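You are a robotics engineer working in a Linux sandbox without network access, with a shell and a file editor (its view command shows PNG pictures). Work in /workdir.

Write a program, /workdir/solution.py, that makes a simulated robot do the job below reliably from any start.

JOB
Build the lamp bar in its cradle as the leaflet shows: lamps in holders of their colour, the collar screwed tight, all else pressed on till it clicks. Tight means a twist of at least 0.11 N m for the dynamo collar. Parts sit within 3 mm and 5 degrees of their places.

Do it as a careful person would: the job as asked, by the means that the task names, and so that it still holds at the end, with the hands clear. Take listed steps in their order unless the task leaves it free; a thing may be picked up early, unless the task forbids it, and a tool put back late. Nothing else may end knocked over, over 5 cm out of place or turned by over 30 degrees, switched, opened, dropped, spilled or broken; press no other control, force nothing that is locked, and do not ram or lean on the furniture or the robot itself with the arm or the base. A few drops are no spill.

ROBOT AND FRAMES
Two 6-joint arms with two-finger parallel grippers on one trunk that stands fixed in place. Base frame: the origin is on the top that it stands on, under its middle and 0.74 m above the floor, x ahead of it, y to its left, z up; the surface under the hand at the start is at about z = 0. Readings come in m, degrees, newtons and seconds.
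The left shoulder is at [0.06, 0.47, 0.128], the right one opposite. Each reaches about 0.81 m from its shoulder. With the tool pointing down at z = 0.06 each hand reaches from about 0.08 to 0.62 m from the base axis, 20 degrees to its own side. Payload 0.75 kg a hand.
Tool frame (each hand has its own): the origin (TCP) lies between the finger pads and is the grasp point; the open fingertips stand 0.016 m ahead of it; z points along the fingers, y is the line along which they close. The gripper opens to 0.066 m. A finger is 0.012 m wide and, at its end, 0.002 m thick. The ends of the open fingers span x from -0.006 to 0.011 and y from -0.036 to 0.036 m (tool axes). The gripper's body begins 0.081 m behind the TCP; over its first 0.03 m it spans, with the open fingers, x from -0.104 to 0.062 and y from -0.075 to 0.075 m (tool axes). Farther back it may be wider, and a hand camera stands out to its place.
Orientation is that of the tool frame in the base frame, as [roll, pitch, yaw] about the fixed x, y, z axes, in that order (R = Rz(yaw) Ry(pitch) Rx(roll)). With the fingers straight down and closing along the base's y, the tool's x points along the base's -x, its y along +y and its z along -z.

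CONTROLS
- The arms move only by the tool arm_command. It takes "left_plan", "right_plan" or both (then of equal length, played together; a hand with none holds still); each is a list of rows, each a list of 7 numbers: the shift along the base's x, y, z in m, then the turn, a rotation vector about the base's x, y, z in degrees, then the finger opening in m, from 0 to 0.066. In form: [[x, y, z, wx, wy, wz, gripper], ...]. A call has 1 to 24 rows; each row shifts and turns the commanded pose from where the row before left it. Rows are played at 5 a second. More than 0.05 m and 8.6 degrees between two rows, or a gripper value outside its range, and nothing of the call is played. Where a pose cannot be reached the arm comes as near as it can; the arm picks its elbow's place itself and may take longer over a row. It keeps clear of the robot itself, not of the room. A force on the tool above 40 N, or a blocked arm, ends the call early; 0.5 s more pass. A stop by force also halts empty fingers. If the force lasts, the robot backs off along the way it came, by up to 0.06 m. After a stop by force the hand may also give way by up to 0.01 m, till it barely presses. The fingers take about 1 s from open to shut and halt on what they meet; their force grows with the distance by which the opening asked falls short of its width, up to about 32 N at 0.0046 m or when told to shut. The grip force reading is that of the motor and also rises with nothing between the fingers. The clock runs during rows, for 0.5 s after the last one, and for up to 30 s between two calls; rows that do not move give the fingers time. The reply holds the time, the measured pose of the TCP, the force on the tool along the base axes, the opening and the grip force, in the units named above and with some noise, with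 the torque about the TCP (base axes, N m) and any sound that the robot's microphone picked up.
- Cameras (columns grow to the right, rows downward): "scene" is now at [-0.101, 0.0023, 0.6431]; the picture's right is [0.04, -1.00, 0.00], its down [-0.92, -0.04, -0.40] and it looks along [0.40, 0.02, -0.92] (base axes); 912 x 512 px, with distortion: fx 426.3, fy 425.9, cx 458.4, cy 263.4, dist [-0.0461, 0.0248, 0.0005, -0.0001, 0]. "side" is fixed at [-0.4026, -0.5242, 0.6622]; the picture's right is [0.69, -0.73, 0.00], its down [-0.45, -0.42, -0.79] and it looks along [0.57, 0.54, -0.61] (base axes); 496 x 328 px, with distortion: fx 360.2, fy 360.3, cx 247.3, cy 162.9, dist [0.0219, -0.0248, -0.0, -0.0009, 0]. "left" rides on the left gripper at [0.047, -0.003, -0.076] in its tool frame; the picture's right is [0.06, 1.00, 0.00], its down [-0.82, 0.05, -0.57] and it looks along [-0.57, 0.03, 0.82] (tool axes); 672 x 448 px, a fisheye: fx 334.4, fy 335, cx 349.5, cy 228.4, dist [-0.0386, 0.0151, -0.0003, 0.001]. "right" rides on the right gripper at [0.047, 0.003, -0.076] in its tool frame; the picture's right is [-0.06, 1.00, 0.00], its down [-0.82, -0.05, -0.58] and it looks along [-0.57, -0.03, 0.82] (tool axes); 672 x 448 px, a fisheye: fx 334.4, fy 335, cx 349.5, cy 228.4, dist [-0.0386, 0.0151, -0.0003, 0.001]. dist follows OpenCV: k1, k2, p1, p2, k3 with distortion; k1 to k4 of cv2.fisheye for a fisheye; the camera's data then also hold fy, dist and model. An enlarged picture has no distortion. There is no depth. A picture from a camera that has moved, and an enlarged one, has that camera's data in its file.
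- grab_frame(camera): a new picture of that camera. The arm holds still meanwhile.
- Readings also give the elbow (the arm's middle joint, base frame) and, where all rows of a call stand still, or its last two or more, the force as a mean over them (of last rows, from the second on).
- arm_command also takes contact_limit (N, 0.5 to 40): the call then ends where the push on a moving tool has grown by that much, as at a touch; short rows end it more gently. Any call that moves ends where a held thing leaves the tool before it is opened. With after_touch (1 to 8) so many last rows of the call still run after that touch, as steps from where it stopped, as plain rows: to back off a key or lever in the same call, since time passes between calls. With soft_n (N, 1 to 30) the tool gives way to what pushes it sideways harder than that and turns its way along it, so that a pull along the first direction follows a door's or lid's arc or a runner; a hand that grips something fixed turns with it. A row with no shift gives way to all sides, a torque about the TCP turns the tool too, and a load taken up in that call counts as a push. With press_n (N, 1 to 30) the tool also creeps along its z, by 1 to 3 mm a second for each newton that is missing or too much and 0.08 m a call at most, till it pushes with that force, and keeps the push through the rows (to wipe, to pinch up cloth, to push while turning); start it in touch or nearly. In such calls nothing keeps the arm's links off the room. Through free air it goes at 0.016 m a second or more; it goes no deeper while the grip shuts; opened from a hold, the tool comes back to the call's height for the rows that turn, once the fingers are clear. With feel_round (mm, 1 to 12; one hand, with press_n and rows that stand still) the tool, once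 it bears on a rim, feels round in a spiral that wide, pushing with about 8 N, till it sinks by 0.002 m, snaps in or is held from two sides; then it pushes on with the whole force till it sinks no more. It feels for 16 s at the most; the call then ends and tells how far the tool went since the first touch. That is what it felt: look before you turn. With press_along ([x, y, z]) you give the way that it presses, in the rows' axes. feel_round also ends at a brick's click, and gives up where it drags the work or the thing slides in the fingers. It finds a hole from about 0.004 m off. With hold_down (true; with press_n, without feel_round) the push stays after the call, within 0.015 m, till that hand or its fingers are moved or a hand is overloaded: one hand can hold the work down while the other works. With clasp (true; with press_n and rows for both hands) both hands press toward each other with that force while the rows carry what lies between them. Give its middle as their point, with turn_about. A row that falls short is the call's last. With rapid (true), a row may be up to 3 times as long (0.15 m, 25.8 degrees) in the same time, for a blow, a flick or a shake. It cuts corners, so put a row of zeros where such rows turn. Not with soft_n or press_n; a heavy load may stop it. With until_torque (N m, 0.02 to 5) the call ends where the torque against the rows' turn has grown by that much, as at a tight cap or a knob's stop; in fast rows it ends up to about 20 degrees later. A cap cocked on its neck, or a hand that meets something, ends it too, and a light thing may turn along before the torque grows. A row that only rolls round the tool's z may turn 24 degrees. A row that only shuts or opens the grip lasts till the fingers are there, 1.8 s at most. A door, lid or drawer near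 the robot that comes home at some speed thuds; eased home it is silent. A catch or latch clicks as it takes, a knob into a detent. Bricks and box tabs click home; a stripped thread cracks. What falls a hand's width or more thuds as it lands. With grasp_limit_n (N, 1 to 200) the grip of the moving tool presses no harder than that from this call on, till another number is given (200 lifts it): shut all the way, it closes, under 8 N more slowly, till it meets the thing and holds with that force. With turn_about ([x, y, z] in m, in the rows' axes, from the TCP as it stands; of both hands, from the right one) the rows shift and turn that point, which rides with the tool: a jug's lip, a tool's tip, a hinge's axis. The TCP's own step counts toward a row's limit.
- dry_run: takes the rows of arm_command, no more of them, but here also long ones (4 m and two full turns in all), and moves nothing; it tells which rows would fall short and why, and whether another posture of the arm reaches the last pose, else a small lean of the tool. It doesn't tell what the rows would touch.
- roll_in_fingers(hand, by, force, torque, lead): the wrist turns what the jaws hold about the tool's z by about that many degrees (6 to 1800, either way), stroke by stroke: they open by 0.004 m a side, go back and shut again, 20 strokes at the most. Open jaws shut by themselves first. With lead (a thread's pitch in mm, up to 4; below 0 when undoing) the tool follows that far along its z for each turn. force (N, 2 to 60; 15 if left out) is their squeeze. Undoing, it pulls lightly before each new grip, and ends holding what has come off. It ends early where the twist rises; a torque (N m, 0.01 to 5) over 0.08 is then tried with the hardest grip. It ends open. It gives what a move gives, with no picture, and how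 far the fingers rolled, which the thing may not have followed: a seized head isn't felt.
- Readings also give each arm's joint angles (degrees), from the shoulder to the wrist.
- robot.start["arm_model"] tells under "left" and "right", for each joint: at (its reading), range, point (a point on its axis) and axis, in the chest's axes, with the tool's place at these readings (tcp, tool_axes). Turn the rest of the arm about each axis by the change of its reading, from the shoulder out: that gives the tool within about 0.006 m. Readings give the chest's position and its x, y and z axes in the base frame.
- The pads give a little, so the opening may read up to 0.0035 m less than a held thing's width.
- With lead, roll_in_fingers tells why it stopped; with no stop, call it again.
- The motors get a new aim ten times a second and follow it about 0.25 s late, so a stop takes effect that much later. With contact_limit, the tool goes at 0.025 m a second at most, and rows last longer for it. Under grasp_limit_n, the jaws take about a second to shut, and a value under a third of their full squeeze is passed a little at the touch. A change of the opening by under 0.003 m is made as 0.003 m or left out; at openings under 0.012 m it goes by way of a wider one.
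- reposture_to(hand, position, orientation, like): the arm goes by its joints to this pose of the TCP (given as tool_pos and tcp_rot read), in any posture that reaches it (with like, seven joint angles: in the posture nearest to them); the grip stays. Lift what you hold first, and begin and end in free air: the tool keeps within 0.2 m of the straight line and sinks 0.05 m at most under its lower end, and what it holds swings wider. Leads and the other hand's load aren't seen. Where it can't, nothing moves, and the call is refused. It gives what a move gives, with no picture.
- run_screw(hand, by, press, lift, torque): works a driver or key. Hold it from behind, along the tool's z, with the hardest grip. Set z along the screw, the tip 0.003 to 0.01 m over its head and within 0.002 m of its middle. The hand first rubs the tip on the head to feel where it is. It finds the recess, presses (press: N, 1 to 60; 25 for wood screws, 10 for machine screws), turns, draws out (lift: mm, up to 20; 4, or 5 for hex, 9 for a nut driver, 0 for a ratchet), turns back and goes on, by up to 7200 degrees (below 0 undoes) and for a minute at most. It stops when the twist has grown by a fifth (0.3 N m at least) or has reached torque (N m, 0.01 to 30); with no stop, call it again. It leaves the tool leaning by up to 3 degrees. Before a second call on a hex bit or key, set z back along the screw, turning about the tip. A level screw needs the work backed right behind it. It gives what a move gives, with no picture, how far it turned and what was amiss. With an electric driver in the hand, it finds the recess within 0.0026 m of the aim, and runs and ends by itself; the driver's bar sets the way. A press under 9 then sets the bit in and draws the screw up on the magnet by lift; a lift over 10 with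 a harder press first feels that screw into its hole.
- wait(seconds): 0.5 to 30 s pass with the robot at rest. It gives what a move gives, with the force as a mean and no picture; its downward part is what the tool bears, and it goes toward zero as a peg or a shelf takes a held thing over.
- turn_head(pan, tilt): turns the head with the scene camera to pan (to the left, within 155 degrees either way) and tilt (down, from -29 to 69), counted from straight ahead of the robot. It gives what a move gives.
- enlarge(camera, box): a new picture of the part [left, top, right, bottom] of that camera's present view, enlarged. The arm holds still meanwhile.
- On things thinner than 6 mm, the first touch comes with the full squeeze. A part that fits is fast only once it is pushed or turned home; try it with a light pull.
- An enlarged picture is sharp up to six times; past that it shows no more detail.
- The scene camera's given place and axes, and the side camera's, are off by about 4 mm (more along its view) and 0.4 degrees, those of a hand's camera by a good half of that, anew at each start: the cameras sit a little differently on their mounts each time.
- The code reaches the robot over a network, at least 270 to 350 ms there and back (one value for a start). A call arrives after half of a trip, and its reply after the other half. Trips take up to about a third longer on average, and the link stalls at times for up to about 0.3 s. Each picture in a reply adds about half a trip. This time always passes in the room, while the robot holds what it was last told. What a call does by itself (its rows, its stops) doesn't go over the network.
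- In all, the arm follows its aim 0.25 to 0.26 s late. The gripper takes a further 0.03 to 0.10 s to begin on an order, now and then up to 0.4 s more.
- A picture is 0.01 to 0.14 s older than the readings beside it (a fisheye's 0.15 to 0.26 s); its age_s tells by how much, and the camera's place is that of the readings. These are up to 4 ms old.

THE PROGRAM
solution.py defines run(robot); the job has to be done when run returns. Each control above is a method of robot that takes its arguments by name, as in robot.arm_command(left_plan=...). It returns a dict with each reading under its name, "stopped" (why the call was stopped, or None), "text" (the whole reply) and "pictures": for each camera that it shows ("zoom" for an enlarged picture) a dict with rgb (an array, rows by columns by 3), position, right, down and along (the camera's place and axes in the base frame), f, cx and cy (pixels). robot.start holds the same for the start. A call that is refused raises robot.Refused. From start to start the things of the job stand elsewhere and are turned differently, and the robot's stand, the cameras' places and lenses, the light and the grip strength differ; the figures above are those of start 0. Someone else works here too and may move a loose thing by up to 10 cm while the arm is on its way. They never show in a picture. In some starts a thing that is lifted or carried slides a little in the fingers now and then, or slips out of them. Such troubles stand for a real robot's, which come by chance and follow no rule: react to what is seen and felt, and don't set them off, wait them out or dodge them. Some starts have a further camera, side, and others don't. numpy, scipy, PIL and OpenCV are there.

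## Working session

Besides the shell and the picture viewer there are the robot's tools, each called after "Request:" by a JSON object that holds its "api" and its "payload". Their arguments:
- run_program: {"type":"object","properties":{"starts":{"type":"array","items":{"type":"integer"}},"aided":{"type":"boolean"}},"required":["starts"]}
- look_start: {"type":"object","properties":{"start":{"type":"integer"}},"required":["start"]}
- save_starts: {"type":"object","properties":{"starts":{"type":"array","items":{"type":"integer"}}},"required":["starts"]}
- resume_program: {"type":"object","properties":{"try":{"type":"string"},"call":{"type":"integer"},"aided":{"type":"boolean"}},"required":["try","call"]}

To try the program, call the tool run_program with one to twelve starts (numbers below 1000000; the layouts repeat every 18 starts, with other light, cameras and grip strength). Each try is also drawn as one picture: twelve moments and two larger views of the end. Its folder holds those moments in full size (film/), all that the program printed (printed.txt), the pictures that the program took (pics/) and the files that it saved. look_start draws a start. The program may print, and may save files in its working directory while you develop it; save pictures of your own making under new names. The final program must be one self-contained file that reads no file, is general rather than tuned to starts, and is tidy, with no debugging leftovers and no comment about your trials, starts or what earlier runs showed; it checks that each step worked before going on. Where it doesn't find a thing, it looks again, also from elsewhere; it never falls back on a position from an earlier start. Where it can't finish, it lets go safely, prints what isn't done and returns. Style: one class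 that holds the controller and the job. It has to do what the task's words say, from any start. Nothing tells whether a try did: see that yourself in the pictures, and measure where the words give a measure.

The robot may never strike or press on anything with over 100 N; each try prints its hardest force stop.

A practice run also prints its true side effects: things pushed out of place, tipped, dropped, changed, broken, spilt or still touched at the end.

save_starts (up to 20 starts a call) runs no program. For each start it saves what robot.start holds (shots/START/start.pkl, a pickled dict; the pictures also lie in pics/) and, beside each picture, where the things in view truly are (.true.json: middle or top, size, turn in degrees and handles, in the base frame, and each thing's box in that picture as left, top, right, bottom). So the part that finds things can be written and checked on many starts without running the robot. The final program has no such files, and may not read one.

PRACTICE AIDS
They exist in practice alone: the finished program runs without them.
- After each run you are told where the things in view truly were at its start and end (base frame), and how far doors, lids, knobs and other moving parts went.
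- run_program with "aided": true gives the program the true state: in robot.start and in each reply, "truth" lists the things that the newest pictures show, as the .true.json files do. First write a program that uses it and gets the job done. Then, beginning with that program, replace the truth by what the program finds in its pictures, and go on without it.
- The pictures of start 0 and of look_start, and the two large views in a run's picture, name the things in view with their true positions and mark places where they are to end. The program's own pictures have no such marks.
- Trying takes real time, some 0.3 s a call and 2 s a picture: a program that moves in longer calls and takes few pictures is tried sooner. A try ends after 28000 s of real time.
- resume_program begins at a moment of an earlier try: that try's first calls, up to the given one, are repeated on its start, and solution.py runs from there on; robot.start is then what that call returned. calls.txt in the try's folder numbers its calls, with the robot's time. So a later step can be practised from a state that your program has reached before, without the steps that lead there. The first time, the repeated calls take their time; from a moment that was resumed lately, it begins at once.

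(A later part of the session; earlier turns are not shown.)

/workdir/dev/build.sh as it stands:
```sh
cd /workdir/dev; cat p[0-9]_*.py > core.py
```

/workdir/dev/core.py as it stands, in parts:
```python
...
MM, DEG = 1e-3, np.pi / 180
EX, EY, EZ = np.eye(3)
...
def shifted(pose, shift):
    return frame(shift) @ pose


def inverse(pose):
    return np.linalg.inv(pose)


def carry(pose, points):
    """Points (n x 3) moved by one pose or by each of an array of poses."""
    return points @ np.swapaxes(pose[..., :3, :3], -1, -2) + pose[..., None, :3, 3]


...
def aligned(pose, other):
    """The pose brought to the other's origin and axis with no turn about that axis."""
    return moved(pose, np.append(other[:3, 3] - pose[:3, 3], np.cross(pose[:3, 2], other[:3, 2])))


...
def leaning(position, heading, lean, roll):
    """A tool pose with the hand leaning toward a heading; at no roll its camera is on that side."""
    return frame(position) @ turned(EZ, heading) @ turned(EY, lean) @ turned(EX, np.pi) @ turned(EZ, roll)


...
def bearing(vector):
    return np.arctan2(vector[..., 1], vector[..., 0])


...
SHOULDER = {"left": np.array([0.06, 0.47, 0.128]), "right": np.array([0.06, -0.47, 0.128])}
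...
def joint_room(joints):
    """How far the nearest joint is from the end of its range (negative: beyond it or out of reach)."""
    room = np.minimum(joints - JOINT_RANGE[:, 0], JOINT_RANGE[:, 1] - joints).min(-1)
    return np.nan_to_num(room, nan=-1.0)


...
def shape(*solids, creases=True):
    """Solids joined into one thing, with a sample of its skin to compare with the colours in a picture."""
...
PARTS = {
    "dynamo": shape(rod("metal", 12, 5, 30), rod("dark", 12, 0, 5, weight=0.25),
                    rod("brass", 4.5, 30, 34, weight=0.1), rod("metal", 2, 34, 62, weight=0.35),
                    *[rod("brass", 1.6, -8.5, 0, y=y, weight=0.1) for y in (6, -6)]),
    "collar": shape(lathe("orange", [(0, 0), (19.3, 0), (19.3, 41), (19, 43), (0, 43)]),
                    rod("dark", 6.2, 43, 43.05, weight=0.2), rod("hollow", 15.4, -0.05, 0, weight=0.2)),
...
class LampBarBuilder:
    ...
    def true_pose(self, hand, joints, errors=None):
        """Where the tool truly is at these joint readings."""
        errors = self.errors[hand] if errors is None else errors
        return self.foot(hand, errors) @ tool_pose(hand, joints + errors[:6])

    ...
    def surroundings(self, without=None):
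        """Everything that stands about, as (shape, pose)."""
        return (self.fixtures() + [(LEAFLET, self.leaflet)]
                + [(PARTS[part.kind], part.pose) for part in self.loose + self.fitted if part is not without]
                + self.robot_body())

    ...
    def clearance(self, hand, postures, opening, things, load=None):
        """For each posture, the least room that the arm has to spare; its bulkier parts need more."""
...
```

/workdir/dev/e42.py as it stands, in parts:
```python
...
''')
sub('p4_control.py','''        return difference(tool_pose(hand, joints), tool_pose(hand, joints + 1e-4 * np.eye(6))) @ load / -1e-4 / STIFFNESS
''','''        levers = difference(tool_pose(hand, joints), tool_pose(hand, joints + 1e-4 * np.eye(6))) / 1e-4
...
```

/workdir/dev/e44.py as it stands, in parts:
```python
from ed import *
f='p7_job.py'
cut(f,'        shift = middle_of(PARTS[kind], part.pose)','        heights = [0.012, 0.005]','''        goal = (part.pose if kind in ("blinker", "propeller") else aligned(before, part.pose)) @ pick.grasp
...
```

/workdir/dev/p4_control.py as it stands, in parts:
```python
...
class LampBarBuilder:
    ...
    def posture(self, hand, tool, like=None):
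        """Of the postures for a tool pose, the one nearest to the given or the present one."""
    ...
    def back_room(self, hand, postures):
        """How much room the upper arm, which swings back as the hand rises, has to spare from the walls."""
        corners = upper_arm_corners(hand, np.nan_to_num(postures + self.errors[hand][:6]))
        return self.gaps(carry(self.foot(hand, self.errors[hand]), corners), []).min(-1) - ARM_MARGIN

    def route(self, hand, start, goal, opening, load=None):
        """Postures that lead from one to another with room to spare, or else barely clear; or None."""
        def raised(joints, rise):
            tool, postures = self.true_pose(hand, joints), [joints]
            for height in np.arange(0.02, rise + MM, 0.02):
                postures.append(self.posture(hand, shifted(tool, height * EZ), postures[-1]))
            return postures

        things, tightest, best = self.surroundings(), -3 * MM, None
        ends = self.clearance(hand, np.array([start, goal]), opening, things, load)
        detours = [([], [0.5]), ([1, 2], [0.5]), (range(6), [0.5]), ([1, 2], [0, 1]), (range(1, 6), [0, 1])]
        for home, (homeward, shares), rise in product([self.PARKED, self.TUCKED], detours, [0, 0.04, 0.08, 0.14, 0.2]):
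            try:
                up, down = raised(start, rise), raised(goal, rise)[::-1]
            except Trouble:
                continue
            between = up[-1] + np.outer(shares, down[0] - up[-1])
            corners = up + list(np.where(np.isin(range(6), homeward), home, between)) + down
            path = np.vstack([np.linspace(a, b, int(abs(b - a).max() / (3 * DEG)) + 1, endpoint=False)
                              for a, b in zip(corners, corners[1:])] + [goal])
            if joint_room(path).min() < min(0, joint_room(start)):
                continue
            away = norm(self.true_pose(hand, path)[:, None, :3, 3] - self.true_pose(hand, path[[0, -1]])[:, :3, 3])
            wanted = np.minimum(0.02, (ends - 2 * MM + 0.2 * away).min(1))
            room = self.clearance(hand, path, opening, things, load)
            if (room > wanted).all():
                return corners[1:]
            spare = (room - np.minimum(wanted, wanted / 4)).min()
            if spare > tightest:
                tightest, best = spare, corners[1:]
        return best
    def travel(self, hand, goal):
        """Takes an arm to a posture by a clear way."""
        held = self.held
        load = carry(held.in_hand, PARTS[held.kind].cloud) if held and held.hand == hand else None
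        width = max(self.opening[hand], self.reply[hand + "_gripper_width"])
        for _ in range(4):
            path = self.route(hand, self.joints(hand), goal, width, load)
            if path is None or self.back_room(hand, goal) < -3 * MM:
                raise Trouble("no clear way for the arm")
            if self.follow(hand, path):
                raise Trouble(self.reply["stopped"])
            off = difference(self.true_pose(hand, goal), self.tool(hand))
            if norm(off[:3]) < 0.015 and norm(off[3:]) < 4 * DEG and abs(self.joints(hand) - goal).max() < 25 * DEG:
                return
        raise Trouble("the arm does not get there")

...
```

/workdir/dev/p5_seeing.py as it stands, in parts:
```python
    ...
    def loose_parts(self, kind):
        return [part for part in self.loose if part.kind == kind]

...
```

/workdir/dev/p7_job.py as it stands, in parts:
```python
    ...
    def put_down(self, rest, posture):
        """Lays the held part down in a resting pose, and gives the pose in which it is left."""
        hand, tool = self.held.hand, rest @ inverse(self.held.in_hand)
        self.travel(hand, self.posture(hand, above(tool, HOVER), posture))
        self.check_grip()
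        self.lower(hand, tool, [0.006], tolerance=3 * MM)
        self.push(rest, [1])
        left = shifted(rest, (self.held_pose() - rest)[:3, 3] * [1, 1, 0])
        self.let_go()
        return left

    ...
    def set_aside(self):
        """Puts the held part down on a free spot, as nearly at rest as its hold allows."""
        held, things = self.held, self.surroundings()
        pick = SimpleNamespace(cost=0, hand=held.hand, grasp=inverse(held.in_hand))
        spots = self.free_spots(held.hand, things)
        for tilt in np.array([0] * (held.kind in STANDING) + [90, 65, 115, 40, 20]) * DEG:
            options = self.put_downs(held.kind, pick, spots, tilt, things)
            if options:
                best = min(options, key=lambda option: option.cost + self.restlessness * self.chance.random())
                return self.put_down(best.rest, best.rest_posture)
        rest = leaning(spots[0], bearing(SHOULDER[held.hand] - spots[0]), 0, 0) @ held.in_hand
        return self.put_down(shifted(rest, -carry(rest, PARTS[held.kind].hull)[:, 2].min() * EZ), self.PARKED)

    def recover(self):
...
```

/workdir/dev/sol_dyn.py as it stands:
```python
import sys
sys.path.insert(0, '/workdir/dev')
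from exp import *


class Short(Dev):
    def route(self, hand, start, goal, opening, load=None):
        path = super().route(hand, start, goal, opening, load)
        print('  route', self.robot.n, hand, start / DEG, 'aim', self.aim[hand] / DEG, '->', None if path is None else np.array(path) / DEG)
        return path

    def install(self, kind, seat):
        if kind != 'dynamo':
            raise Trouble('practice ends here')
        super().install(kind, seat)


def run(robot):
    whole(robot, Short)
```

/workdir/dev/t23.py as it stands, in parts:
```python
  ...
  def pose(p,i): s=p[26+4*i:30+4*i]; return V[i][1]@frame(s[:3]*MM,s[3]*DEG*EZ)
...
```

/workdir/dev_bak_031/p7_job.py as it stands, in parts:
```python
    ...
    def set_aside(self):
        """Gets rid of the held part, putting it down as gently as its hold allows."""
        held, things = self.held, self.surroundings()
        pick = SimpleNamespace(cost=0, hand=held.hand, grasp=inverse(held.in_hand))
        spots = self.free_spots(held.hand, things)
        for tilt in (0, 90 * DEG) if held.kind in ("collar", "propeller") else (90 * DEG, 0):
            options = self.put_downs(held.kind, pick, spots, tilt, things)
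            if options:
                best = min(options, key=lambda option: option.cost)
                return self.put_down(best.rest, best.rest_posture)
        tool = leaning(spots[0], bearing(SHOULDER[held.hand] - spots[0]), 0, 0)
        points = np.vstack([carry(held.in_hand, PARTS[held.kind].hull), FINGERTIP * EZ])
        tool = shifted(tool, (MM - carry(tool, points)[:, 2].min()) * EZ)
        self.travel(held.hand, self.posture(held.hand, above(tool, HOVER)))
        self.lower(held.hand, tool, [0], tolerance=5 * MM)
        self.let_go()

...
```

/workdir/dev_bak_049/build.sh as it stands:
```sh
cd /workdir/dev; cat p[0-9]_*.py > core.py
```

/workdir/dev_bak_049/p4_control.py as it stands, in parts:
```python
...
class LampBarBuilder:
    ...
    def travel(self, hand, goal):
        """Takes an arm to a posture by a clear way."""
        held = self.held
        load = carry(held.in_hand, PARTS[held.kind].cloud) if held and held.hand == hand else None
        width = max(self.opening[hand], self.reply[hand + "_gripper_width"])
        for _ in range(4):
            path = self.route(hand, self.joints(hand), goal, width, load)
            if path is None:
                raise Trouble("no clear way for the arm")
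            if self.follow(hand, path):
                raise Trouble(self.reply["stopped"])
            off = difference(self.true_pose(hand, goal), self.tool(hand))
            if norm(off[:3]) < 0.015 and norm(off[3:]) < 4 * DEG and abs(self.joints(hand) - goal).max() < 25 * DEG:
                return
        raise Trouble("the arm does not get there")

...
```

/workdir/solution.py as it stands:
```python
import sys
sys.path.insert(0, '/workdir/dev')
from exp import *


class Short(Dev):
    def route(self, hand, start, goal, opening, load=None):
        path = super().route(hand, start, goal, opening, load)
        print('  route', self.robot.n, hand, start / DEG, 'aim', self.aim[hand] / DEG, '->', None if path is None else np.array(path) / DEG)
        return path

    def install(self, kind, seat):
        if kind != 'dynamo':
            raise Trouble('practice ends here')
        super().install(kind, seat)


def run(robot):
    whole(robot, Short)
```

View /tmp/w/mon.png

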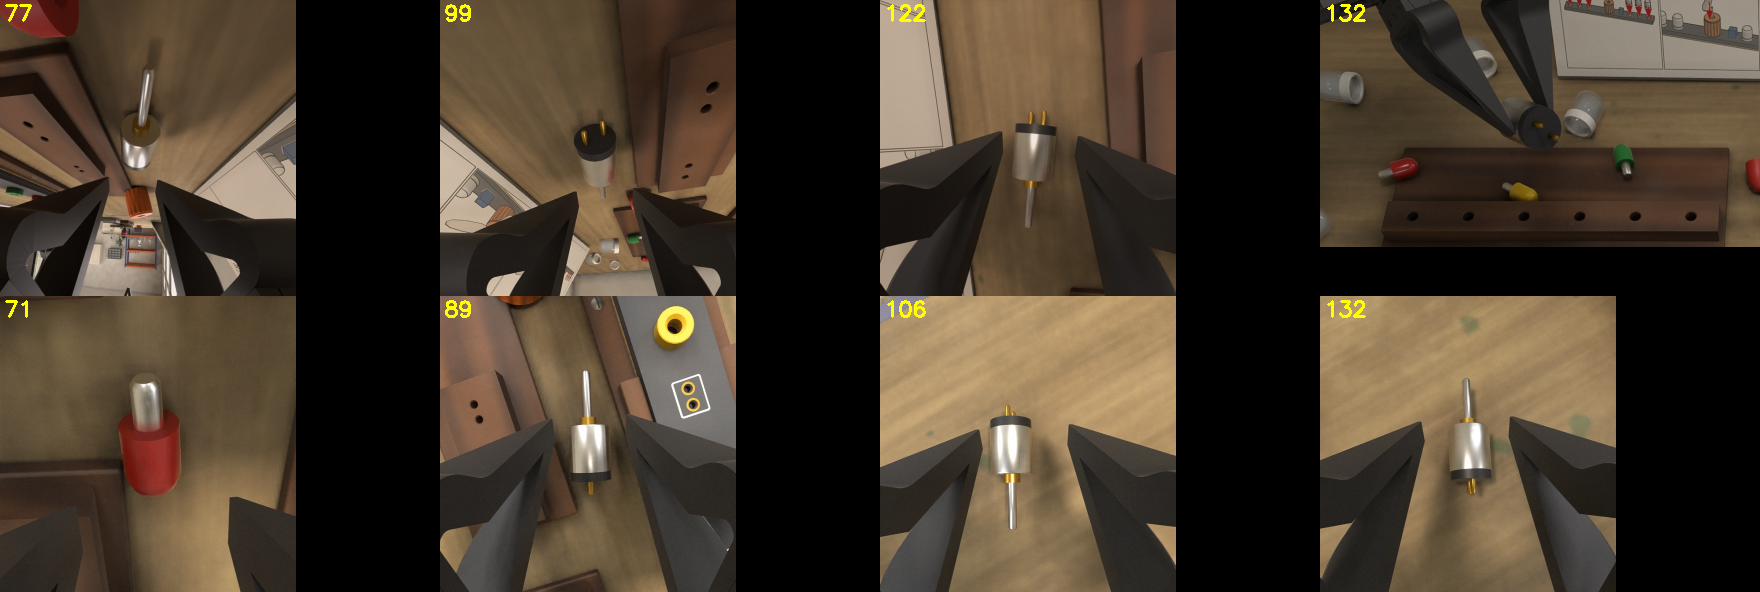

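```bash
cd /workdir/dev; ls ../runs/051_start172/pics; python - <<'E'
import cv2,numpy as np
d='/workdir/runs/'
ims=[cv2.imread(d+f) for f in ('050_start172/pics/096_zoom.png','051_start172/pics/107_scene.png','051_start172/pics/108_right.png','051_start172/pics/109_side.png')]
ims=[cv2.resize(i,(int(i.shape[1]*400/i.shape[0]),400)) for i in ims]
a,b=np.hstack(ims[:2]),np.hstack(ims[2:]); w=max(a.shape[1],b.shape[1]); o=np.zeros((800,w,3),np.uint8); o[:400,:a.shape[1]]=a; o[400:,:b.shape[1]]=b; cv2.imwrite('/tmp/w/mon.png',o)
E
```

```text
107_scene.json
107_scene.png
108_right.json
108_right.png
109_side.json
109_side.png
```

View /tmp/w/mon.png

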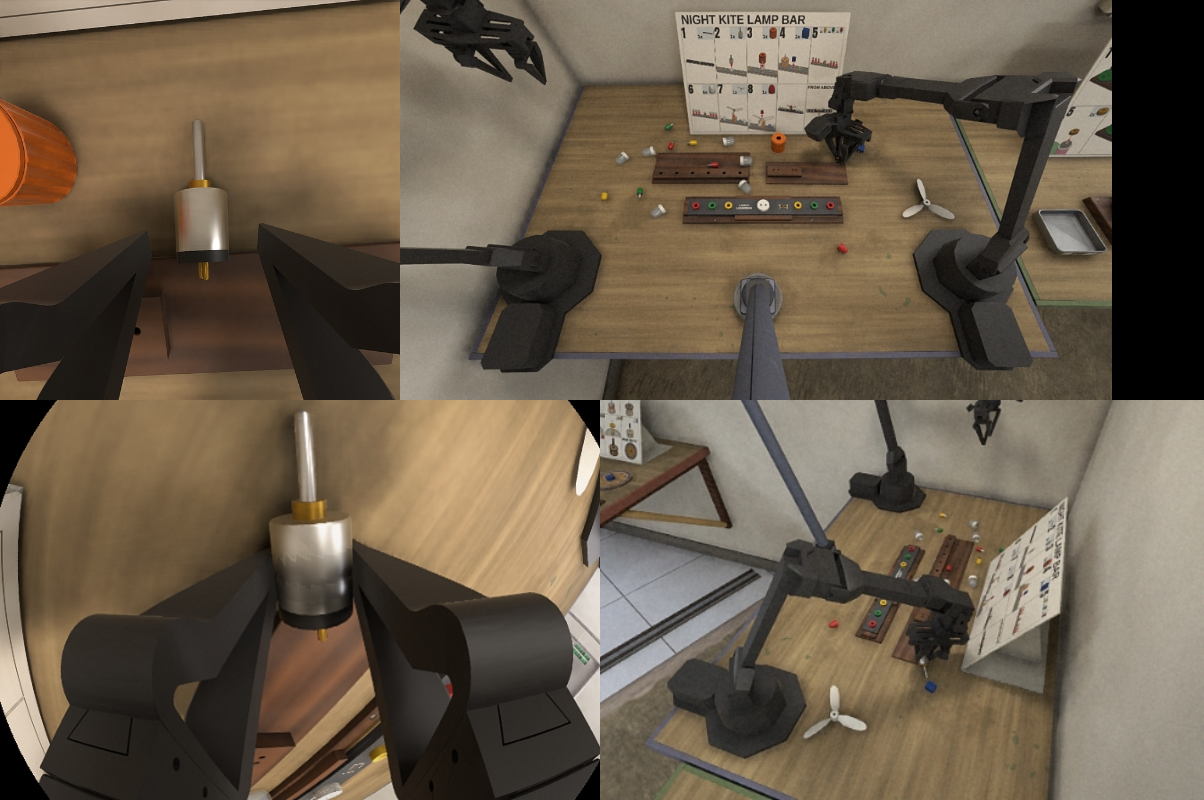

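Request:
{"api": "run_program", "payload": {"starts": [172]}}

```text
start 172: the program ran to its end; ended at 308 s after 131 calls; force stops 1, the hardest at 55 N; side effects: none; picture: runs/052_start172/film.png
truly, at the start (base frame, m): dynamo middle [0.396, -0.137, 0.012], turned -44.0 degrees; dynamo collar middle [0.42, -0.059, 0.021], turned -84.0 degrees; blinker block middle [0.41, -0.294, 0.007], turned 72.0 degrees; red lamp middle [0.425, 0.245, 0.007], turned 166.0 degrees; green lamp middle [0.268, 0.306, 0.007], turned -175.0 degrees; yellow lamp middle [0.433, 0.187, 0.007], turned 92.0 degrees; yellow lamp middle [0.262, 0.398, 0.007], turned -173.0 degrees; green lamp middle [0.496, 0.262, 0.007], turned 138.0 degrees; red lamp middle [0.351, 0.12, 0.013], turned 2.0 degrees; lamp lens middle [0.397, 0.306, 0.012], turned 107.0 degrees; lamp lens middle [0.434, 0.08, 0.012], turned -78.0 degrees; lamp lens middle [0.28, 0.03, 0.012], turned 132.0 degrees; lamp lens middle [0.374, 0.377, 0.012], turned 144.0 degrees; lamp lens middle [0.361, 0.029, 0.018], turned -108.0 degrees; lamp lens middle [0.211, 0.249, 0.012], turned 130.0 degrees; propeller middle [0.23, -0.417, 0.008], turned -155.0 degrees
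truly, at the end (base frame, m): dynamo middle [0.22, -0.014, 0.06], turned -89.0 degrees; dynamo collar middle [0.42, -0.059, 0.021], turned -84.0 degrees; blinker block middle [0.347, -0.356, 0.007], turned -31.0 degrees; red lamp middle [0.425, 0.245, 0.007], turned 166.0 degrees; green lamp middle [0.268, 0.306, 0.007], turned -175.0 degrees; yellow lamp middle [0.433, 0.187, 0.007], turned 92.0 degrees; yellow lamp middle [0.262, 0.398, 0.007], turned -173.0 degrees; green lamp middle [0.496, 0.262, 0.007], turned 138.0 degrees; red lamp middle [0.351, 0.12, 0.013], turned 2.0 degrees; lamp lens middle [0.397, 0.306, 0.012], turned 107.0 degrees; lamp lens middle [0.434, 0.08, 0.012], turned -78.0 degrees; lamp lens middle [0.28, 0.03, 0.012], turned 132.0 degrees; lamp lens middle [0.374, 0.377, 0.012], turned 144.0 degrees; lamp lens middle [0.361, 0.029, 0.018], turned -108.0 degrees; lamp lens middle [0.211, 0.249, 0.012], turned 130.0 degrees; propeller middle [0.23, -0.417, 0.008], turned -155.0 degrees
dynamo: stopped in row 24 (right hand): the force on the tool passed its limit at 55 N (the readings are from after the stop); the commanded pose is now the measured one
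Not done: practice ends here. Still to fit: collar, blinker, yellow lamp, green lamp, red lamp, yellow lamp, green lamp, red lamp, lens, lens, lens, lens, lens, lens, propeller, cap.
tries 1 picks 3
```

```bash
cd /workdir; cp solution_050.py solution.py; d=$(ls -dt runs/* | head -1); echo $d; grep -n "== dynamo" -A28 $d/trace.txt | head -60 | cut -c1-260
```

```text
runs/052_start172
79:  183 == dynamo [ 371.9 -137.    18.2] right 1.845 lean 135 cam top 16  [ 396.5 -354.3   12. ]
80-  route 71 right [ 78.8  -3.7 129.9  -1.8  52.4  32.9] aim [ 78.84  -5.02 128.97  -1.59  52.5   32.56] -> [[ 78.79  -6.05 127.99  -1.79  56.66  32.88]
81- [ 78.77  -8.1  125.84  -1.79  60.86  32.85]
82- [ 68.4    2.96 114.93 -19.91  54.48 -33.33]
83- [ 58.04  14.02 104.03 -38.03  48.1  -99.51]
84- [ 58.05  15.87 105.6  -39.86  45.39 -96.73]
85- [ 58.06  17.91 106.92 -41.94  42.79 -93.75]]
86-  #19 sight right dynamo [ -0.2  -2.1   1.3  71.1  -0.7 -16.8] 1.26
87-  206 lower 12.0 [0.6 0.3 0.7] [0.6 1.1 2.2]
88-  208 down [-0.   0.7 -0.3] [0.5 1.7 2.5]
89-  210 shut 22.9 [0.7 1.3 0.1]
90-  route 78 right [ 57.9  18.  106.5 -40.9  43.9 -94.1] aim [ 57.91  16.31 105.51 -40.8   44.06 -94.36] -> [[ 57.89  15.98 105.16 -38.95  46.53 -96.96]
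91- [ 57.88  14.15 103.58 -37.23  49.28 -99.63]
92- [ 28.9   31.44  90.76  -4.16  87.35 -75.96]
93- [ -0.07  48.73  77.93  28.9  125.42 -52.28]
94- [ -0.06  51.21  77.45  28.17 123.69 -53.52]
95- [ -0.05  53.82  76.7   27.55 122.08 -54.63]]
96-dynamo: stopped in row 24 (right hand): the force on the tool passed its limit at 55 N (the readings are from after the stop); the commanded pose is now the measured one
97-  route 81 right [  0.7  49.2  77.3  28.3 125.4 -53.2] aim [  0.34  48.78  76.18  28.   125.65 -53.55] -> [[ 10.55  41.63  81.72  13.29 114.45 -25.13]
98- [ 20.39  34.07  86.15  -1.72 103.5    2.94]]
99-  224 lower 6.0 [ 2.  -0.2  0.4] [-1.1 -0.2  0.7]
100-  226 bear 1 16.027 [-0.4 -0.4  1.1  0.   0.2 -0.2] [-6.1 -2.5  3.2] 22.9 0
101-  227 bear 1 15.702 [-0.  -0.2  3.7 -0.   0.3 -0.2] [-3.9 -1.4  8. ] 22.6 0
102-  route 88 right [ 20.2  33.9  85.5  -1.1 104.8   3. ] aim [ 20.49  31.99  84.57  -1.   104.85   3.24] -> [[ 12.6    9.45  90.25  -0.55  97.4    1.5 ]
103- [  5.   -15.    95.     0.    90.     0.  ]]
104-  233 board [57.6 21.6 21.  22.  22.5]
105-  #20 inseat scene dynamo [-0.8  0.8 -7.9  8.8 -2.7 -0. ] 0.42
106-  #21 found scene blinker [0. 0. 0. 0. 0. 0.] 1.8 [ 354.01 -347.7     6.76]
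107-  #22 found scene dynamo [0. 0. 0. 0. 0. 0.] 0.92 [197.25  40.92  49.77]
108:  233 == dynamo [ 396.5 -354.6   12. ] right 2.171 lean 60 cam side 9  False
109-  route 100 right [  4.7 -15.   94.9   0.3  90.4  -0.1] aim [  4.54 -16.22  94.96   0.4   90.15  -0.31] -> [[   5.55  -11.46  119.    -65.98   31.34  -24.54]
110- [   6.4    -7.91  143.1  -132.26  -27.71  -48.97]]
111-  #23 sight right dynamo [ 0.7 -2.2  1.  -4.5 -1.5 -2.8] 1.29
112-  260 lower 12.0 [-0.7  0.2 -1.3] [0.  0.2 2.7]
113-  262 down [-0.6  0.4 -0.8] [ 1.  -0.5  2.5]
114-  264 shut 22.9 [-1.2  0.4 -1.1]
115-  route 109 right [   6.5   -8.5  143.8 -130.6  -26.   -48.5] aim [   6.34   -9.58  142.69 -130.9   -26.13  -48.15] -> [[  17.86   -5.33  134.95 -118.68  -51.62  -82.06]
116- [  29.21   -2.17  126.1  -106.76  -77.24 -115.61]]
117-  #24 pins scene dynamo [ 0.   0.   0.  -0.1  0.2  0.2] -0.25 0.96
118-  270 bring 0.278 [ 78.   14.3 131.2  30.7 -29.7 -18.9]
119-  route 111 right [  29.4   -2.5  126.5 -107.   -76.8 -115.1] aim [  29.58   -2.68  125.38 -106.71  -77.05 -115.45] -> [[ 53.71   3.99 128.53 -35.56 -51.42 -69.92]
120- [ 78.03  10.48 130.56  35.89 -26.04 -24.74]]
121-  #25 seat [-1.22  1.1  -0.71 -0.02 -0.21  0.16] 0.62
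122-  #26 seat [ 0.21 -0.01 -0.01 -0.   -0.    0.12] 0.56
123-  #27 hold right dynamo [-2.2 -1.6 -0.5  4.7 -3.4  0.4] [-0.3   0.17 -0.  ]
124-  278 try 0 0 [ 0.5  0.9 -0. ]
125-  285 lower 11.5 [ 0.8 -0.8 -1. ] [-2.4 -4.9  0.7]
126-  286 lower 11.5 [-0.7  0.3 -1.1] [-0.2 -4.2  0.7]
127-  288 bear 1 38.746 [ 0.4 -0.6 -1.6 -0.5  0.  -0.1] [0.8 0.4 1.4] 22.9 0
128-  289 bear 1 32.897 [ 0.2 -0.7 -1.8 -0.5 -0.1 -0. ] [0.4 0.2 3.6] 22.9 0
129-  290 bear 1 32.862 [ 0.1  0.5  3.1  0.  -0.4  0.2] [-0.7 -4.4  8.8] 22.9 0
130-  292 bear 7 32.537 [ 0.1  0.6  2.7  0.1 -0.4  0.4] [-1.7 -2.5 12.3] 22.9 0
131-  293 bear 12 32.33 [-0.1  0.4  2.5  0.3  0.2 -0.4] [ 1.6  2.  13.4] 22.9 1
132-  296 seated [-0.4 -0.1 -0.4 -0.1  0.1 -0.1] 1
133-Not done: practice ends here. Still to fit: collar, blinker, yellow lamp, green lamp, red lamp, yellow lamp, green lamp, red lamp, lens, lens, lens, lens, lens, lens, propeller, cap.
134-  route 128 right [ 77.2   3.5 123.3  90.3 -14.7 -79.8] aim [ 76.94   2.14 122.28  90.6  -14.59 -80.15] -> [[ 41.1   -5.75 109.15  45.15  37.65 -39.9 ]
135- [  5.   -15.    95.     0.    90.     0.  ]]
```

```bash
cd /workdir/dev; export OMP_NUM_THREADS=1; cat > t41.py <<'E'
from exp import *
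def load(f):
    with open(f,'rb') as h:
        while True:
            try: yield pickle.load(h)
            except Exception: return
if __name__=='__main__':
  for n,k,a,r,txt,note in load(f'/workdir/runs/{sys.argv[1]}/log.pkl'):
    if int(sys.argv[2])<=n<=int(sys.argv[3]):
        h='right' if 'right_plan' in a or a.get('hand')=='right' else 'left'
        print(n,k,r.get('clock'),r.get(h+'_tool_pos'),r.get(h+'_joint angles'),r.get(h+'_force'),txt[:200]); print('    aim',note[0][h]/DEG)
        if h+'_plan' in a and len(a[h+'_plan'])>8:
            P=np.array(a[h+'_plan']); print(np.column_stack([P[:,:3]*1000,P[:,3:6],np.cumsum(P[:,:3],0)*1000]).round(1))
E
python t41.py 052_start172 77 81
```

```text
77 arm_command 210.3 [0.378, -0.132, 0.0227] [57.9, 21.8, 0.0, 108.4, -45.2, 39.6, -88.6] [-0.5, 0.2, 1.0] right joints allow a turn about the tool's z of: [260.0, -80.0]
    aim [ 57.9   20.79 107.9  -45.4   39.4  -88.5 ]
78 arm_command 211.8 [0.3789, -0.1322, 0.0567] [57.9, 18.0, 0.0, 106.5, -40.9, 43.9, -94.1] [0.3, 0.3, -3.7] right joints allow a turn about the tool's z of: [270.0, -80.0]
    aim [ 57.91  16.23 105.55 -41.    44.08 -94.37]
79 arm_command 217.5 [0.3892, -0.3888, 0.0541] [0.7, 49.4, 0.0, 76.9, 28.3, 125.5, -53.4] [3.8, -1.0, 4.5] right joints allow a turn about the tool's z of: [220.0, -120.0] | stops so far: 1, the hardest at 55 N | stopped in row 24 (right hand): the force on the tool passed its limit at 55 N (the readings a
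    aim [ -0.22  53.31  75.68  27.35 121.93 -54.88]
[[   0.9   -3.1   39.8   -0.    -0.1   -0.5    0.9   -3.1   39.8]
 [   8.5  -18.7  -11.5   -0.5    3.1   -7.     9.4  -21.8   28.3]
 [   6.5  -18.6  -11.1   -0.5    3.1   -7.    15.9  -40.4   17.2]
 [   4.6  -18.2  -10.6   -0.6    3.2   -7.    20.4  -58.6    6.6]
 [   2.8  -17.7  -10.    -0.6    3.2   -6.9   23.2  -76.4   -3.3]
 [   1.2  -17.    -9.2   -0.6    3.3   -6.9   24.4  -93.4  -12.6]
 [  -0.2  -16.2   -8.5   -0.7    3.3   -6.9   24.2 -109.6  -21. ]
 [  -1.5  -15.2   -7.6   -0.7    3.4   -6.8   22.7 -124.8  -28.6]
 [  -2.4  -14.1   -6.7   -0.7    3.5   -6.8   20.3 -138.9  -35.3]
 [  -3.2  -13.    -5.7   -0.7    3.7   -6.7   17.1 -151.9  -41. ]
 [  -3.7  -11.9   -4.6   -0.7    3.8   -6.6   13.4 -163.8  -45.6]
 [  -3.9  -10.8   -3.5   -0.6    3.9   -6.5    9.5 -174.7  -49.2]
 [  -3.8   -9.8   -2.    -0.6    4.1   -6.5    5.7 -184.4  -51.2]
 [  -3.5   -8.9   -0.5   -0.4    4.3   -6.4    2.2 -193.3  -51.7]
 [  -2.9   -8.2    0.7   -0.3    4.5   -6.2   -0.7 -201.4  -51. ]
 [  -2.1   -7.7    1.9   -0.2    4.7   -6.1   -2.7 -209.1  -49.2]
 [  -1.1   -7.5    3.1    0.     4.9   -5.9   -3.8 -216.7  -46.1]
 [   0.1   -7.7    4.3    0.3    5.1   -5.7   -3.7 -224.4  -41.8]
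 [   1.4   -8.4    5.4    0.6    5.3   -5.5   -2.4 -232.8  -36.4]
 [   2.7   -9.5    6.4    0.9    5.4   -5.3    0.3 -242.3  -30. ]
 [   4.   -11.2    7.4    1.3    5.6   -5.1    4.3 -253.5  -22.6]
 [   5.1  -13.5    7.9    1.8    5.6   -4.8    9.4 -267.   -14.7]
 [   0.3   -0.5  -41.3    0.1   -0.5    0.5    9.6 -267.6  -55.9]
 [   0.     0.     0.     0.     0.     0.     9.6 -267.6  -55.9]]
80 arm_command 218.6 [0.3882, -0.3885, 0.0542] [0.7, 49.2, 0.0, 77.3, 28.4, 125.4, -53.3] [6.6, -1.1, -1.5] right joints allow a turn about the tool's z of: [220.0, -120.0] | stops so far: 1, the hardest at 55 N
    aim [  0.7   48.13  76.4   28.3  125.5  -53.4 ]
81 arm_command 219.7 [0.388, -0.3887, 0.0542] [0.7, 49.2, 0.0, 77.3, 28.3, 125.4, -53.2] [3.4, 0.1, -2.3] right hand out of reach, approached as far as the arm can: row 1 (row 1: joint 5 at its end (1 is at the shoulder); short by 0.015 m and 1.0 degrees) | right joints allow a turn about the tool's z of:
    aim [ -2.97  49.92  71.47  25.66 130.03 -54.51]
```

```bash
cd /workdir/dev; export OMP_NUM_THREADS=1; cat > t42.py <<'E'
from exp import *
n,d,_=pickle.load(open('/workdir/runs/052_start172/s00.ck','rb'))
b=LampBarBuilder.__new__(LampBarBuilder); b.__dict__.update(d)
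dyn=b.loose_parts('dynamo')[0]; b.loose.remove(dyn); print(dyn.pose[:3,3]*1000,b.errors['right'][:6]/DEG)
C=np.array([[57.9,18,106.5,-40.9,43.9,-94.1],[57.89,15.98,105.16,-38.95,46.53,-96.96],[57.88,14.15,103.58,-37.23,49.28,-99.63],[28.9,31.44,90.76,-4.16,87.35,-75.96],[-0.07,48.73,77.93,28.9,125.42,-52.28],[-0.06,51.21,77.45,28.17,123.69,-53.52],[-0.05,53.82,76.7,27.55,122.08,-54.63]])*DEG
path=np.vstack([np.linspace(a,z,int(abs(z-a).max()/(6*DEG))+1,endpoint=False) for a,z in zip(C,C[1:])]+[C[-1]])
in_hand=inverse(b.true_pose('right',np.array([57.9,21.8,108.4,-45.2,39.6,-88.6])*DEG))@dyn.pose
load=carry(in_hand,PARTS['dynamo'].cloud)
things=b.surroundings()
print(b.true_pose('right',path)[:,2,3]*1000)
print(b.clearance('right',path,0.023,things,load)*1000)
for th,p in things:
    c=b.clearance('right',C[[0,-1]],0.023,[(th,p)],load)*1000
    if c.min()<15: print(p[:3,3]*1000,c)
print(b.route('right',C[0],C[-1],0.023,load))
E
python t42.py; grep -n "def robot_body" -A22 p5_seeing.py
```

```text
[ 371.89 -137.     18.24] [-0.33  0.29 -0.58  1.69  1.68 -1.41]
[54.73 74.72 94.7  77.81 62.59 49.42 38.58 30.3  24.71 21.86 21.68 24.03 28.69 35.34 43.58 52.99 63.06 43.1  23.07]
[ 32.99  53.99  73.97  54.17  37.48  21.44   4.91  -6.13  -7.22  -9.59  -8.36  -3.69   3.95   4.69  -0.52  -4.15  -6.36 -26.32 -46.37]
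[221.6  -14.91   0.  ] [ 34.   -46.37]
[351.38 150.58   0.  ] [ 34.   -46.37]
[ 337.4  -129.53    0.  ] [ 32.99 -46.37]
[472.27 -13.34   0.  ] [ 34.   -46.37]
[421.37 -59.14  -0.09] [ 34.   -46.37]
[294.39  40.7   12.4 ] [ 34.   -46.37]
[ 237.67 -433.18   -0.07] [ 34.   -46.37]
[222.6  234.95  12.13] [ 34.   -46.37]
[402.75 289.19  12.08] [ 34.   -46.37]
[362.38  45.47  17.21] [ 34.   -46.37]
[431.73  95.71  12.26] [ 34.   -46.37]
[387.43 365.98  12.28] [ 34.   -46.37]
[266.13 397.35   6.99] [ 34.   -46.37]
[352.86 123.61  11.85] [ 34.   -46.37]
[264.79 304.95   6.96] [ 34.   -46.37]
[433.6  191.12   7.02] [ 34.   -46.37]
[ 405.11 -292.19    6.74] [ 34.   -46.37]
[429.8  243.99   7.04] [ 34.   -46.37]
[499.38 259.53   7.04] [ 34.   -46.37]
[ 125.47 -194.32    9.  ] [ 34.   -46.37]
[0. 0. 0.] [ 34.   -46.37]
[ 60. 470.   0.] [ 34.   -46.37]
[  60. -470.    0.] [ 34.   -46.37]
[array([ 1.01,  0.28,  1.84, -0.68,  0.81, -1.69]), array([ 1.01,  0.25,  1.81, -0.65,  0.86, -1.74]), array([ 0.5 ,  0.55,  1.58, -0.07,  1.52, -1.33]), array([-0.  ,  0.85,  1.36,  0.5 ,  2.19, -0.91]), array([-0.  ,  0.89,  1.35,  0.49,  2.16, -0.93]), array([-0.  ,  0.94,  1.34,  0.48,  2.13, -0.95])]
67:    def robot_body():
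68-        return [(TRUNK, np.eye(4))] + [(ARM_FOOT, frame(SHOULDER[hand] * [1, 1, 0])) for hand in SIDE]
69-
70-    def learn_table_hue(self, view):
71-        spots = pixels(view, floor_grid(0.01)[15:-15, 20:-20])
72-        tones = lookup(log_colours(cv2.blur(view.rgb, (3, 3))), spots)[lookup(view.free, spots) > 0.99]
73-        hue = self.table_hue.get("scene", np.median(tones[:, :2], 0))
74-        for reach in 0.14, 0.1, 0.08, 0.08:
75-            hue = np.median(np.vstack([hue, tones[norm(tones[:, :2] - hue) < reach, :2]]), 0)
76-        return hue
77-
78-    # ------------------------------------------------------------ the workplace
79-
80-    def find_bar(self, view):
81-        """The bar's pose, roughly, from the row of its coloured holders."""
82-        grid = floor_grid(2 * MM) + HOLDER_Z * MM * EZ
83-        spots = pixels(view, grid)
84-        plan = {name: cv2.blur(lookup(colour_map(view, name) * view.free, spots), (5, 5))
85-                for name in ("red", "green", "yellow", "pale")}
86-        options = []
87-        for heading in np.arange(-45, 46) * DEG:
88-            score = sum(np.roll(plan[colour], np.int32(np.round([y * np.sin(heading) / 2, -y * np.cos(heading) / 2])),
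89-                                (0, 1)) for y, colour in HOLDERS + [(0, "pale")])
```

```bash
cd /workdir/dev; export OMP_NUM_THREADS=1; python - <<'E'
import sys; sys.path.insert(0,'/workdir/dev'); from ed import *
f='p4_control.py'
sub(f,'''        ends = self.clearance(hand, np.array([start, goal]), opening, things, load)
''','''        ends = self.clearance(hand, np.array([start, goal]), opening, things, load)
        if ends[1] < -0.01 or self.back_room(hand, goal) < -3 * MM:
            return None
''')
sub(f,'''            if joint_room(path).min() < min(0, joint_room(start)):
                continue
''','''            over_table = self.clearance(hand, path, opening, [], load)
            if joint_room(path).min() < min(0, joint_room(start)) or over_table.min() < min(0, over_table[0]) - 3 * MM:
                continue
''')
sub(f,'''            if path is None or self.back_room(hand, goal) < -3 * MM:
''','''            if path is None:
''')
f='p7_job.py'
sub(f,'''        """Lays the held part down in a resting pose, and gives the pose in which it is left."""
        hand, tool = self.held.hand, rest @ inverse(self.held.in_hand)
''','''        """Lays the held part down to rest, turned about its axis as the posture has it; gives its pose there."""
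        hand, in_hand = self.held.hand, self.held.in_hand
        rest = aligned(self.true_pose(hand, posture) @ in_hand, rest)
        tool = rest @ inverse(in_hand)
''')
sub(f,'''        rest = leaning(spots[0], bearing(SHOULDER[held.hand] - spots[0]), 0, 0) @ held.in_hand
        return self.put_down(shifted(rest, -carry(rest, PARTS[held.kind].hull)[:, 2].min() * EZ), self.PARKED)
''','''        tool = leaning(spots[0], bearing(SHOULDER[held.hand] - spots[0]), 0, 0)
        tool = shifted(tool, -carry(tool @ held.in_hand, PARTS[held.kind].hull)[:, 2].min() * EZ)
        return self.put_down(tool @ held.in_hand, self.posture(held.hand, tool, self.PARKED))
''')
E
sh build.sh; python t42.py | tail -1; sed -n 1,66p p5_seeing.py; sed -n 231,394p p5_seeing.py
```

```text
None
    # ------------------------------------------------------------ looking

    def camera_error(self, camera):
        """What turns a camera's pose as it is read into its true one."""
        if camera == "scene":
            return self.scene_error
        read = self.read_pose(camera) @ self.mount[camera]
        return self.tool(camera) @ self.mount[camera] @ nudge(self.errors[camera][12:]) @ inverse(read)

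    def camera_now(self, camera):
        """The camera, with its wide view, as it stands now."""
        wide = self.wide[camera]
        if camera in SIDE:
            wide.read = self.read_pose(camera) @ self.mount[camera]
        wide.pose = self.camera_error(camera) @ wide.read
        return wide

    def look(self, camera, target=None, width=0.2, held=False):
        """A new picture; with a target, which may be held, an enlarged one of about that width around it."""
        if target is None:
            picture = self.call("grab_frame", camera=camera)["pictures"][camera]
            self.wide[camera] = camera_of(picture)
        else:
            wide = self.camera_now(camera)
            share = np.clip(width / norm(target - wide.pose[:3, 3]) * wide.focal[0] / wide.size[0], 1 / 6, 0.9)
            corner = np.clip(pixels(wide, target) - share * wide.size / 2, 0, wide.size * (1 - share))
            box = [int(value) for value in (*corner, *(corner + share * wide.size))]
            picture = self.call("enlarge", camera=camera, box=box)["pictures"]["zoom"]
        view = make_view(picture)
        view.camera, view.pose = camera, self.camera_error(camera) @ view.read
        distance = view.pose[2, 3] / max(-view.pose[2, 2], 0.5) if target is None else norm(target - view.pose[:3, 3])
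        self.mask_robot(view, distance if held else np.inf)
        if camera not in self.table_hue:
            self.table_hue[camera] = self.learn_table_hue(view)
        view.grain = view.focal[0] / distance * MM
        view.slack = 2 * MM * (view.pose[:3, 2] if target is None else unit(target - view.pose[:3, 3]))
        view.maps = colour_maps(view, self.table_hue[camera])
        view.soft = cv2.convertScaleAbs(cv2.GaussianBlur(view.smooth, (0, 0), 0.3 * view.grain))
        if view.grain > 5:
            view.blur = view.grain / 5
            view.smooth = cv2.GaussianBlur(view.smooth, (0, 0), 0.6 * view.blur)
        return view

    def mask_robot(self, view, within):
        """Marks what is hidden by as much of the robot as is within a distance from the camera."""
        for hand in SIDE:
            tool, margin = self.tool(hand), 0.012 if view.camera == hand else 0.002
            pieces = [carry(tool, piece_points(piece, 5 * MM))
                      for piece in hand_pieces(self.reply[hand + "_gripper_width"])[5 if view.camera == hand else 0:]]
            if view.camera != hand:
                elbow, wrist, _ = arm_links(hand, self.joints(hand) + self.errors[hand][:6])
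                ball = 0.035 * np.vstack([circle(8), EZ, -EZ])
                pieces += [np.vstack([start + ball, elbow + ball]) for start in (SHOULDER[hand], wrist)]
            for points in pieces:
                cover(view.free, view, points[norm(points - view.pose[:3, 3]) < within], margin * view.focal[0])
        for thing, pose in self.robot_body():
            hide(view.free, view, thing, pose, within=within)

    def without_held(self, view):
        """A copy of a view in which what the held part hides is marked, too."""
        view = SimpleNamespace(**{**vars(view), "free": view.free.copy()})
        if self.held:
            hide(view.free, view, PARTS[self.held.kind], self.held_pose(), 3 * view.grain)
        return view

    @staticmethod
    def rest_doubts(self, kind, pose, shift, turn):
        """The ways in which a resting part's pose may be off."""
        axis, leans = pose[:3, 2], self.may_lean(PARTS[kind], pose)
        if abs(axis[2]) > 0.7:
            slanted = leans or bool(abs(axis[2]) < 0.95)
            turns = [turn * axis] * (kind in FITTING_TURNS) + [7 * DEG * EX, 7 * DEG * EY] * slanted
        else:
            roll = 45 * DEG * (kind == "dynamo") + 18 * DEG * (kind == "blinker" and leans)
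            turns = [turn * EZ, (9 if leans else 0.3) * DEG * unit(np.cross(EZ, axis)), roll * axis]
        return doubts(np.diag([shift, shift, shift * (0.8 if leans else 0.4)]), [way for way in turns if way.any()])

    def refit(self, view, kind, pose, shift, tries):
        """A resting part's pose, near a given one, as a view shows it, and its merit."""
        for _ in range(1 + self.may_lean(PARTS[kind], pose)):
            pose, merit = locate([view], PARTS[kind], pose, self.rest_doubts(kind, pose, shift, 8 * DEG), tries)
        return pose, merit

    def match(self, view, spot, kind, propped=False):
        """The pose and merit of a kind of part that best explains what shows near a spot.

        The part is taken to rest as it would on a level, or else to be propped up at any slant.
        """
        thing, eye = PARTS[kind], view.pose[:3, 3]
        if propped:
            slants = self.chance.random((24, 3)) * [360, 60 if kind == "propeller" else 180, 360]
            starts = [(*slant, -0.15) for slant in slants]
            ways = doubts((4 * MM + 0.2 * thing.radius) * np.eye(3)[:2], 20 * DEG * np.eye(3))
        else:
            starts = [(90 * k, *rest) for rest in RESTS[kind] for k in range(4 if rest[0] % 180 else 1)]
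            ways = doubts(5 * MM * np.eye(3)[:2], [30 * DEG * EZ])
        options = []
        for heading, tilt, roll, odds in starts:
            rest = turned(EZ, heading * DEG) @ turned(EY, tilt * DEG) @ turned(EZ, roll * DEG) @ frame(-thing.middle)
            height = BOARD_Z * MM if propped else -carry(rest, thing.hull)[:, 2].min()
            posed = varied(thing, shifted(rest, spot + (eye - spot) * (height - spot[2]) / (eye[2] - spot[2])), ways)
            steps, merit = best_guess(lambda steps: likeness(view, thing, posed(steps)), np.ones(len(ways)), 150, 3)
            options.append((merit + odds, odds, posed(steps)))
        options.sort(key=lambda option: -option[0])
        results = []
        for merit, odds, pose in options[:8 if propped else 4]:
            if merit > options[0][0] - 0.2:
                pose, merit = self.refit(view, kind, self.come_to_rest(thing, pose, eye), 1.5 * MM, 300)
                pose = self.come_to_rest(thing, pose, eye)
                results.append((pose, merit + odds - (propped and not self.may_lean(thing, pose))))
        return max(results, key=lambda result: result[1])

    def unexplained(self, view):
        """For each colour, where it shows on the table though nothing known is there."""
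        open_ = np.zeros_like(view.free)
        edge = 0.96 * np.linspace(TABLE, np.roll(TABLE, 1, 0), 20).reshape(-1, 3)
        cover(open_, view, carry(self.furniture["bar"], edge), value=1)
        open_ *= view.free
        cover(open_, view, carry(self.leaflet, LEAFLET.hull), 2 * view.grain)
        hide(open_, view, SOCKETS, self.furniture["bar"], 2.5 * view.grain)
        for part in self.loose + self.fitted:
            hide(open_, view, PARTS[part.kind], part.pose, 2.5 * view.grain)
        off_board = np.ones_like(open_)
        cover(off_board, view, carry(self.furniture["bar"], BOARD.rims[:, :3]), 3 * view.grain)
        masks = {colour: np.uint8(colour_map(view, colour) * open_ > 0.5) for colour in KINDS_BY_COLOUR}
        masks["grey"] &= (off_board > 0) | (colour_map(view, "white") > 0.8)
        return masks

    def survey(self, camera="scene", least=1.15, fallen=True):
        """Brings the list of loose parts up to date: drops those that are gone and identifies new ones.

        With fallen, a part that is missing is also looked for at any slant.
        """
        view = self.look(camera)
        self.loose = [part for part in self.loose if not self.is_gone(view, part)]
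        closeups, tried = [], np.ones(view.free.shape, np.uint8)
        for _ in range(32):
            masks = self.unexplained(view)
            wanted = [colour for colour, kinds in KINDS_BY_COLOUR.items() if any(map(self.still_needed, kinds))]
            depths = {colour: cv2.distanceTransform(masks[colour] * tried, cv2.DIST_L2, 3) for colour in wanted}
            colour = max(depths, key=lambda name: depths[name].max(), default=None)
            if not colour or depths[colour].max() < max(3.5 * view.grain, 1.5):
                break
            row, column = np.unravel_index(depths[colour].argmax(), tried.shape)
            labels = cv2.connectedComponents(masks[colour])[1]
            blob = np.argwhere(labels == labels[row, column])[:, ::-1]
            near = blob[norm(blob - [column, row]) < 18 * view.grain]
            merit, pose, kind = 0, None, None
            for propped, other in product([False, True], filter(self.still_needed, KINDS_BY_COLOUR[colour])):
                if other == "propeller" and np.ptp(blob, axis=0).max() < (40 if propped else 70) * view.grain:
                    continue
                if propped and not (fallen and merit < 1.4 and self.is_missing(other)):
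                    continue
                spot = on_level(view, (blob if other == "propeller" else near).mean(0), 0.012)
                radius = 0.085 if other == "propeller" else 0.04
                found = self.match(self.closeup(camera, closeups, spot, radius), spot, other, propped)
                if found[1] > merit:
                    (pose, merit), kind = found, other
            cv2.circle(tried, (int(column), int(row)), int(6 * view.grain), 0, -1)
            kind and self.trace("found", self.closeup(camera, closeups, pose[:3, 3] * [1, 1, 0] + 0.012 * EZ, 0), kind, pose, pose, merit, pose[:3, 3] / MM)
            if merit > least:
                self.loose.append(Part(kind, pose, merit, likeness(view, PARTS[kind], pose)))
            else:
                tried[tuple((blob if np.ptp(blob, axis=0).max() > 170 * view.grain else near).T[::-1])] = 0
        for kind in KIT:
            ranked = sorted(self.loose_parts(kind), key=lambda part: part.failures * 0.2 - part.merit)
            self.loose = [part for part in self.loose if part not in ranked[self.still_needed(kind):]]

    def look_in_seat(self, kind, seat):
        """The pose and merit of the part that best explains what stands in a seat, at whatever height."""
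        view = self.look("scene", seat[:3, 3] + 0.025 * EZ)
        ways = doubts([0.6 * MM * EX, 0.6 * MM * EY, 3 * MM * EZ], [3 * DEG * EX, 3 * DEG * EY])
        heights = np.arange(1, STAGES[kind][0 if kind == "collar" else -1], 5) * MM
        pose, merit = max((locate([view], PARTS[kind], shifted(seat, height * EZ), ways) for height in heights),
                          key=lambda found: found[1])
        self.trace("inseat", view, kind, pose, seat, merit)
        return pose, merit

    def survey_from_seat(self, kind, seat):
        """A survey that also finds a part that stands loose in a seat or lies across it."""
        self.loose = [part for part in self.loose if part.kind != kind or part.off(seat) > 12 * MM]
        pose, merit = self.look_in_seat(kind, seat)
        if merit > EMPTY_SEAT[kind]:
            self.loose.append(Part(kind, pose, merit, shows=0))
        self.survey()
        if self.is_missing(kind):
            pose, merit = self.match(self.look("scene", seat[:3, 3]), seat[:3, 3] + 5 * MM * EZ, kind)
            if merit > 1.45:
                self.loose.append(Part(kind, pose, merit))

    def built_up(self, parts):
        """The board with parts on it as one thing, in the bar's frame."""
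        return shape(BOARD, *FITTINGS, *[placed(solid, (inverse(self.furniture["bar"]) @ part.pose)[:3, 3])
                                         for part in parts for solid in PARTS[part.kind].solids])

    def board_is_level(self):
        """Whether the board lies in its cradle as it should, rather than caught on the rim or elsewhere."""
        bar, thing = self.furniture["bar"], self.built_up(self.fitted)
        views = [self.without_held(self.look("scene", self.seat(y, 30)[:3, 3], 0.26)) for y in (100, -100)]
        for view in views:
            view.slack = np.zeros(3)
        ways = doubts([0.4 * MM * EX, 0.6 * MM * EY], [DEG * bar[:3, 1], 0.1 * DEG * EZ])
        shares = [lay_on_edges(views, thing, bar @ pose, ways, (4, 3, 2, 2))[1] for pose in BOARD_POSES]
        self.trace("board", np.array(shares) * 100)
        return shares[0] > 0.22 and max(shares) < 1.15 * shares[0] + 0.02

    def loose_parts(self, kind):
        return [part for part in self.loose if part.kind == kind]

    def still_needed(self, kind):
        return KIT[kind] - sum(part.kind == kind for part in self.fitted)

    def is_missing(self, kind):
        return len(self.loose_parts(kind)) < self.still_needed(kind)

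    def closeup(self, camera, closeups, spot, radius):
        """An enlarged picture that takes in a spot; one of those given, if it does."""
        for view in closeups:
            if lookup(np.ones_like(view.free), pixels(view, spot + radius * circle(8))).min() > 0.99:
                return view
        del closeups[:-2]
        closeups.append(self.look(camera, spot, max(0.26 if camera == "scene" else 0, 3.8 * radius)))
        return closeups[-1]

    @staticmethod
    def is_gone(view, part):
        thing = PARTS[part.kind]
        in_view = lookup(view.free, pixels(view, carry(part.pose, thing.cloud))).mean() > 0.8
        return in_view and likeness(view, thing, part.pose) < part.shows - 0.2
```

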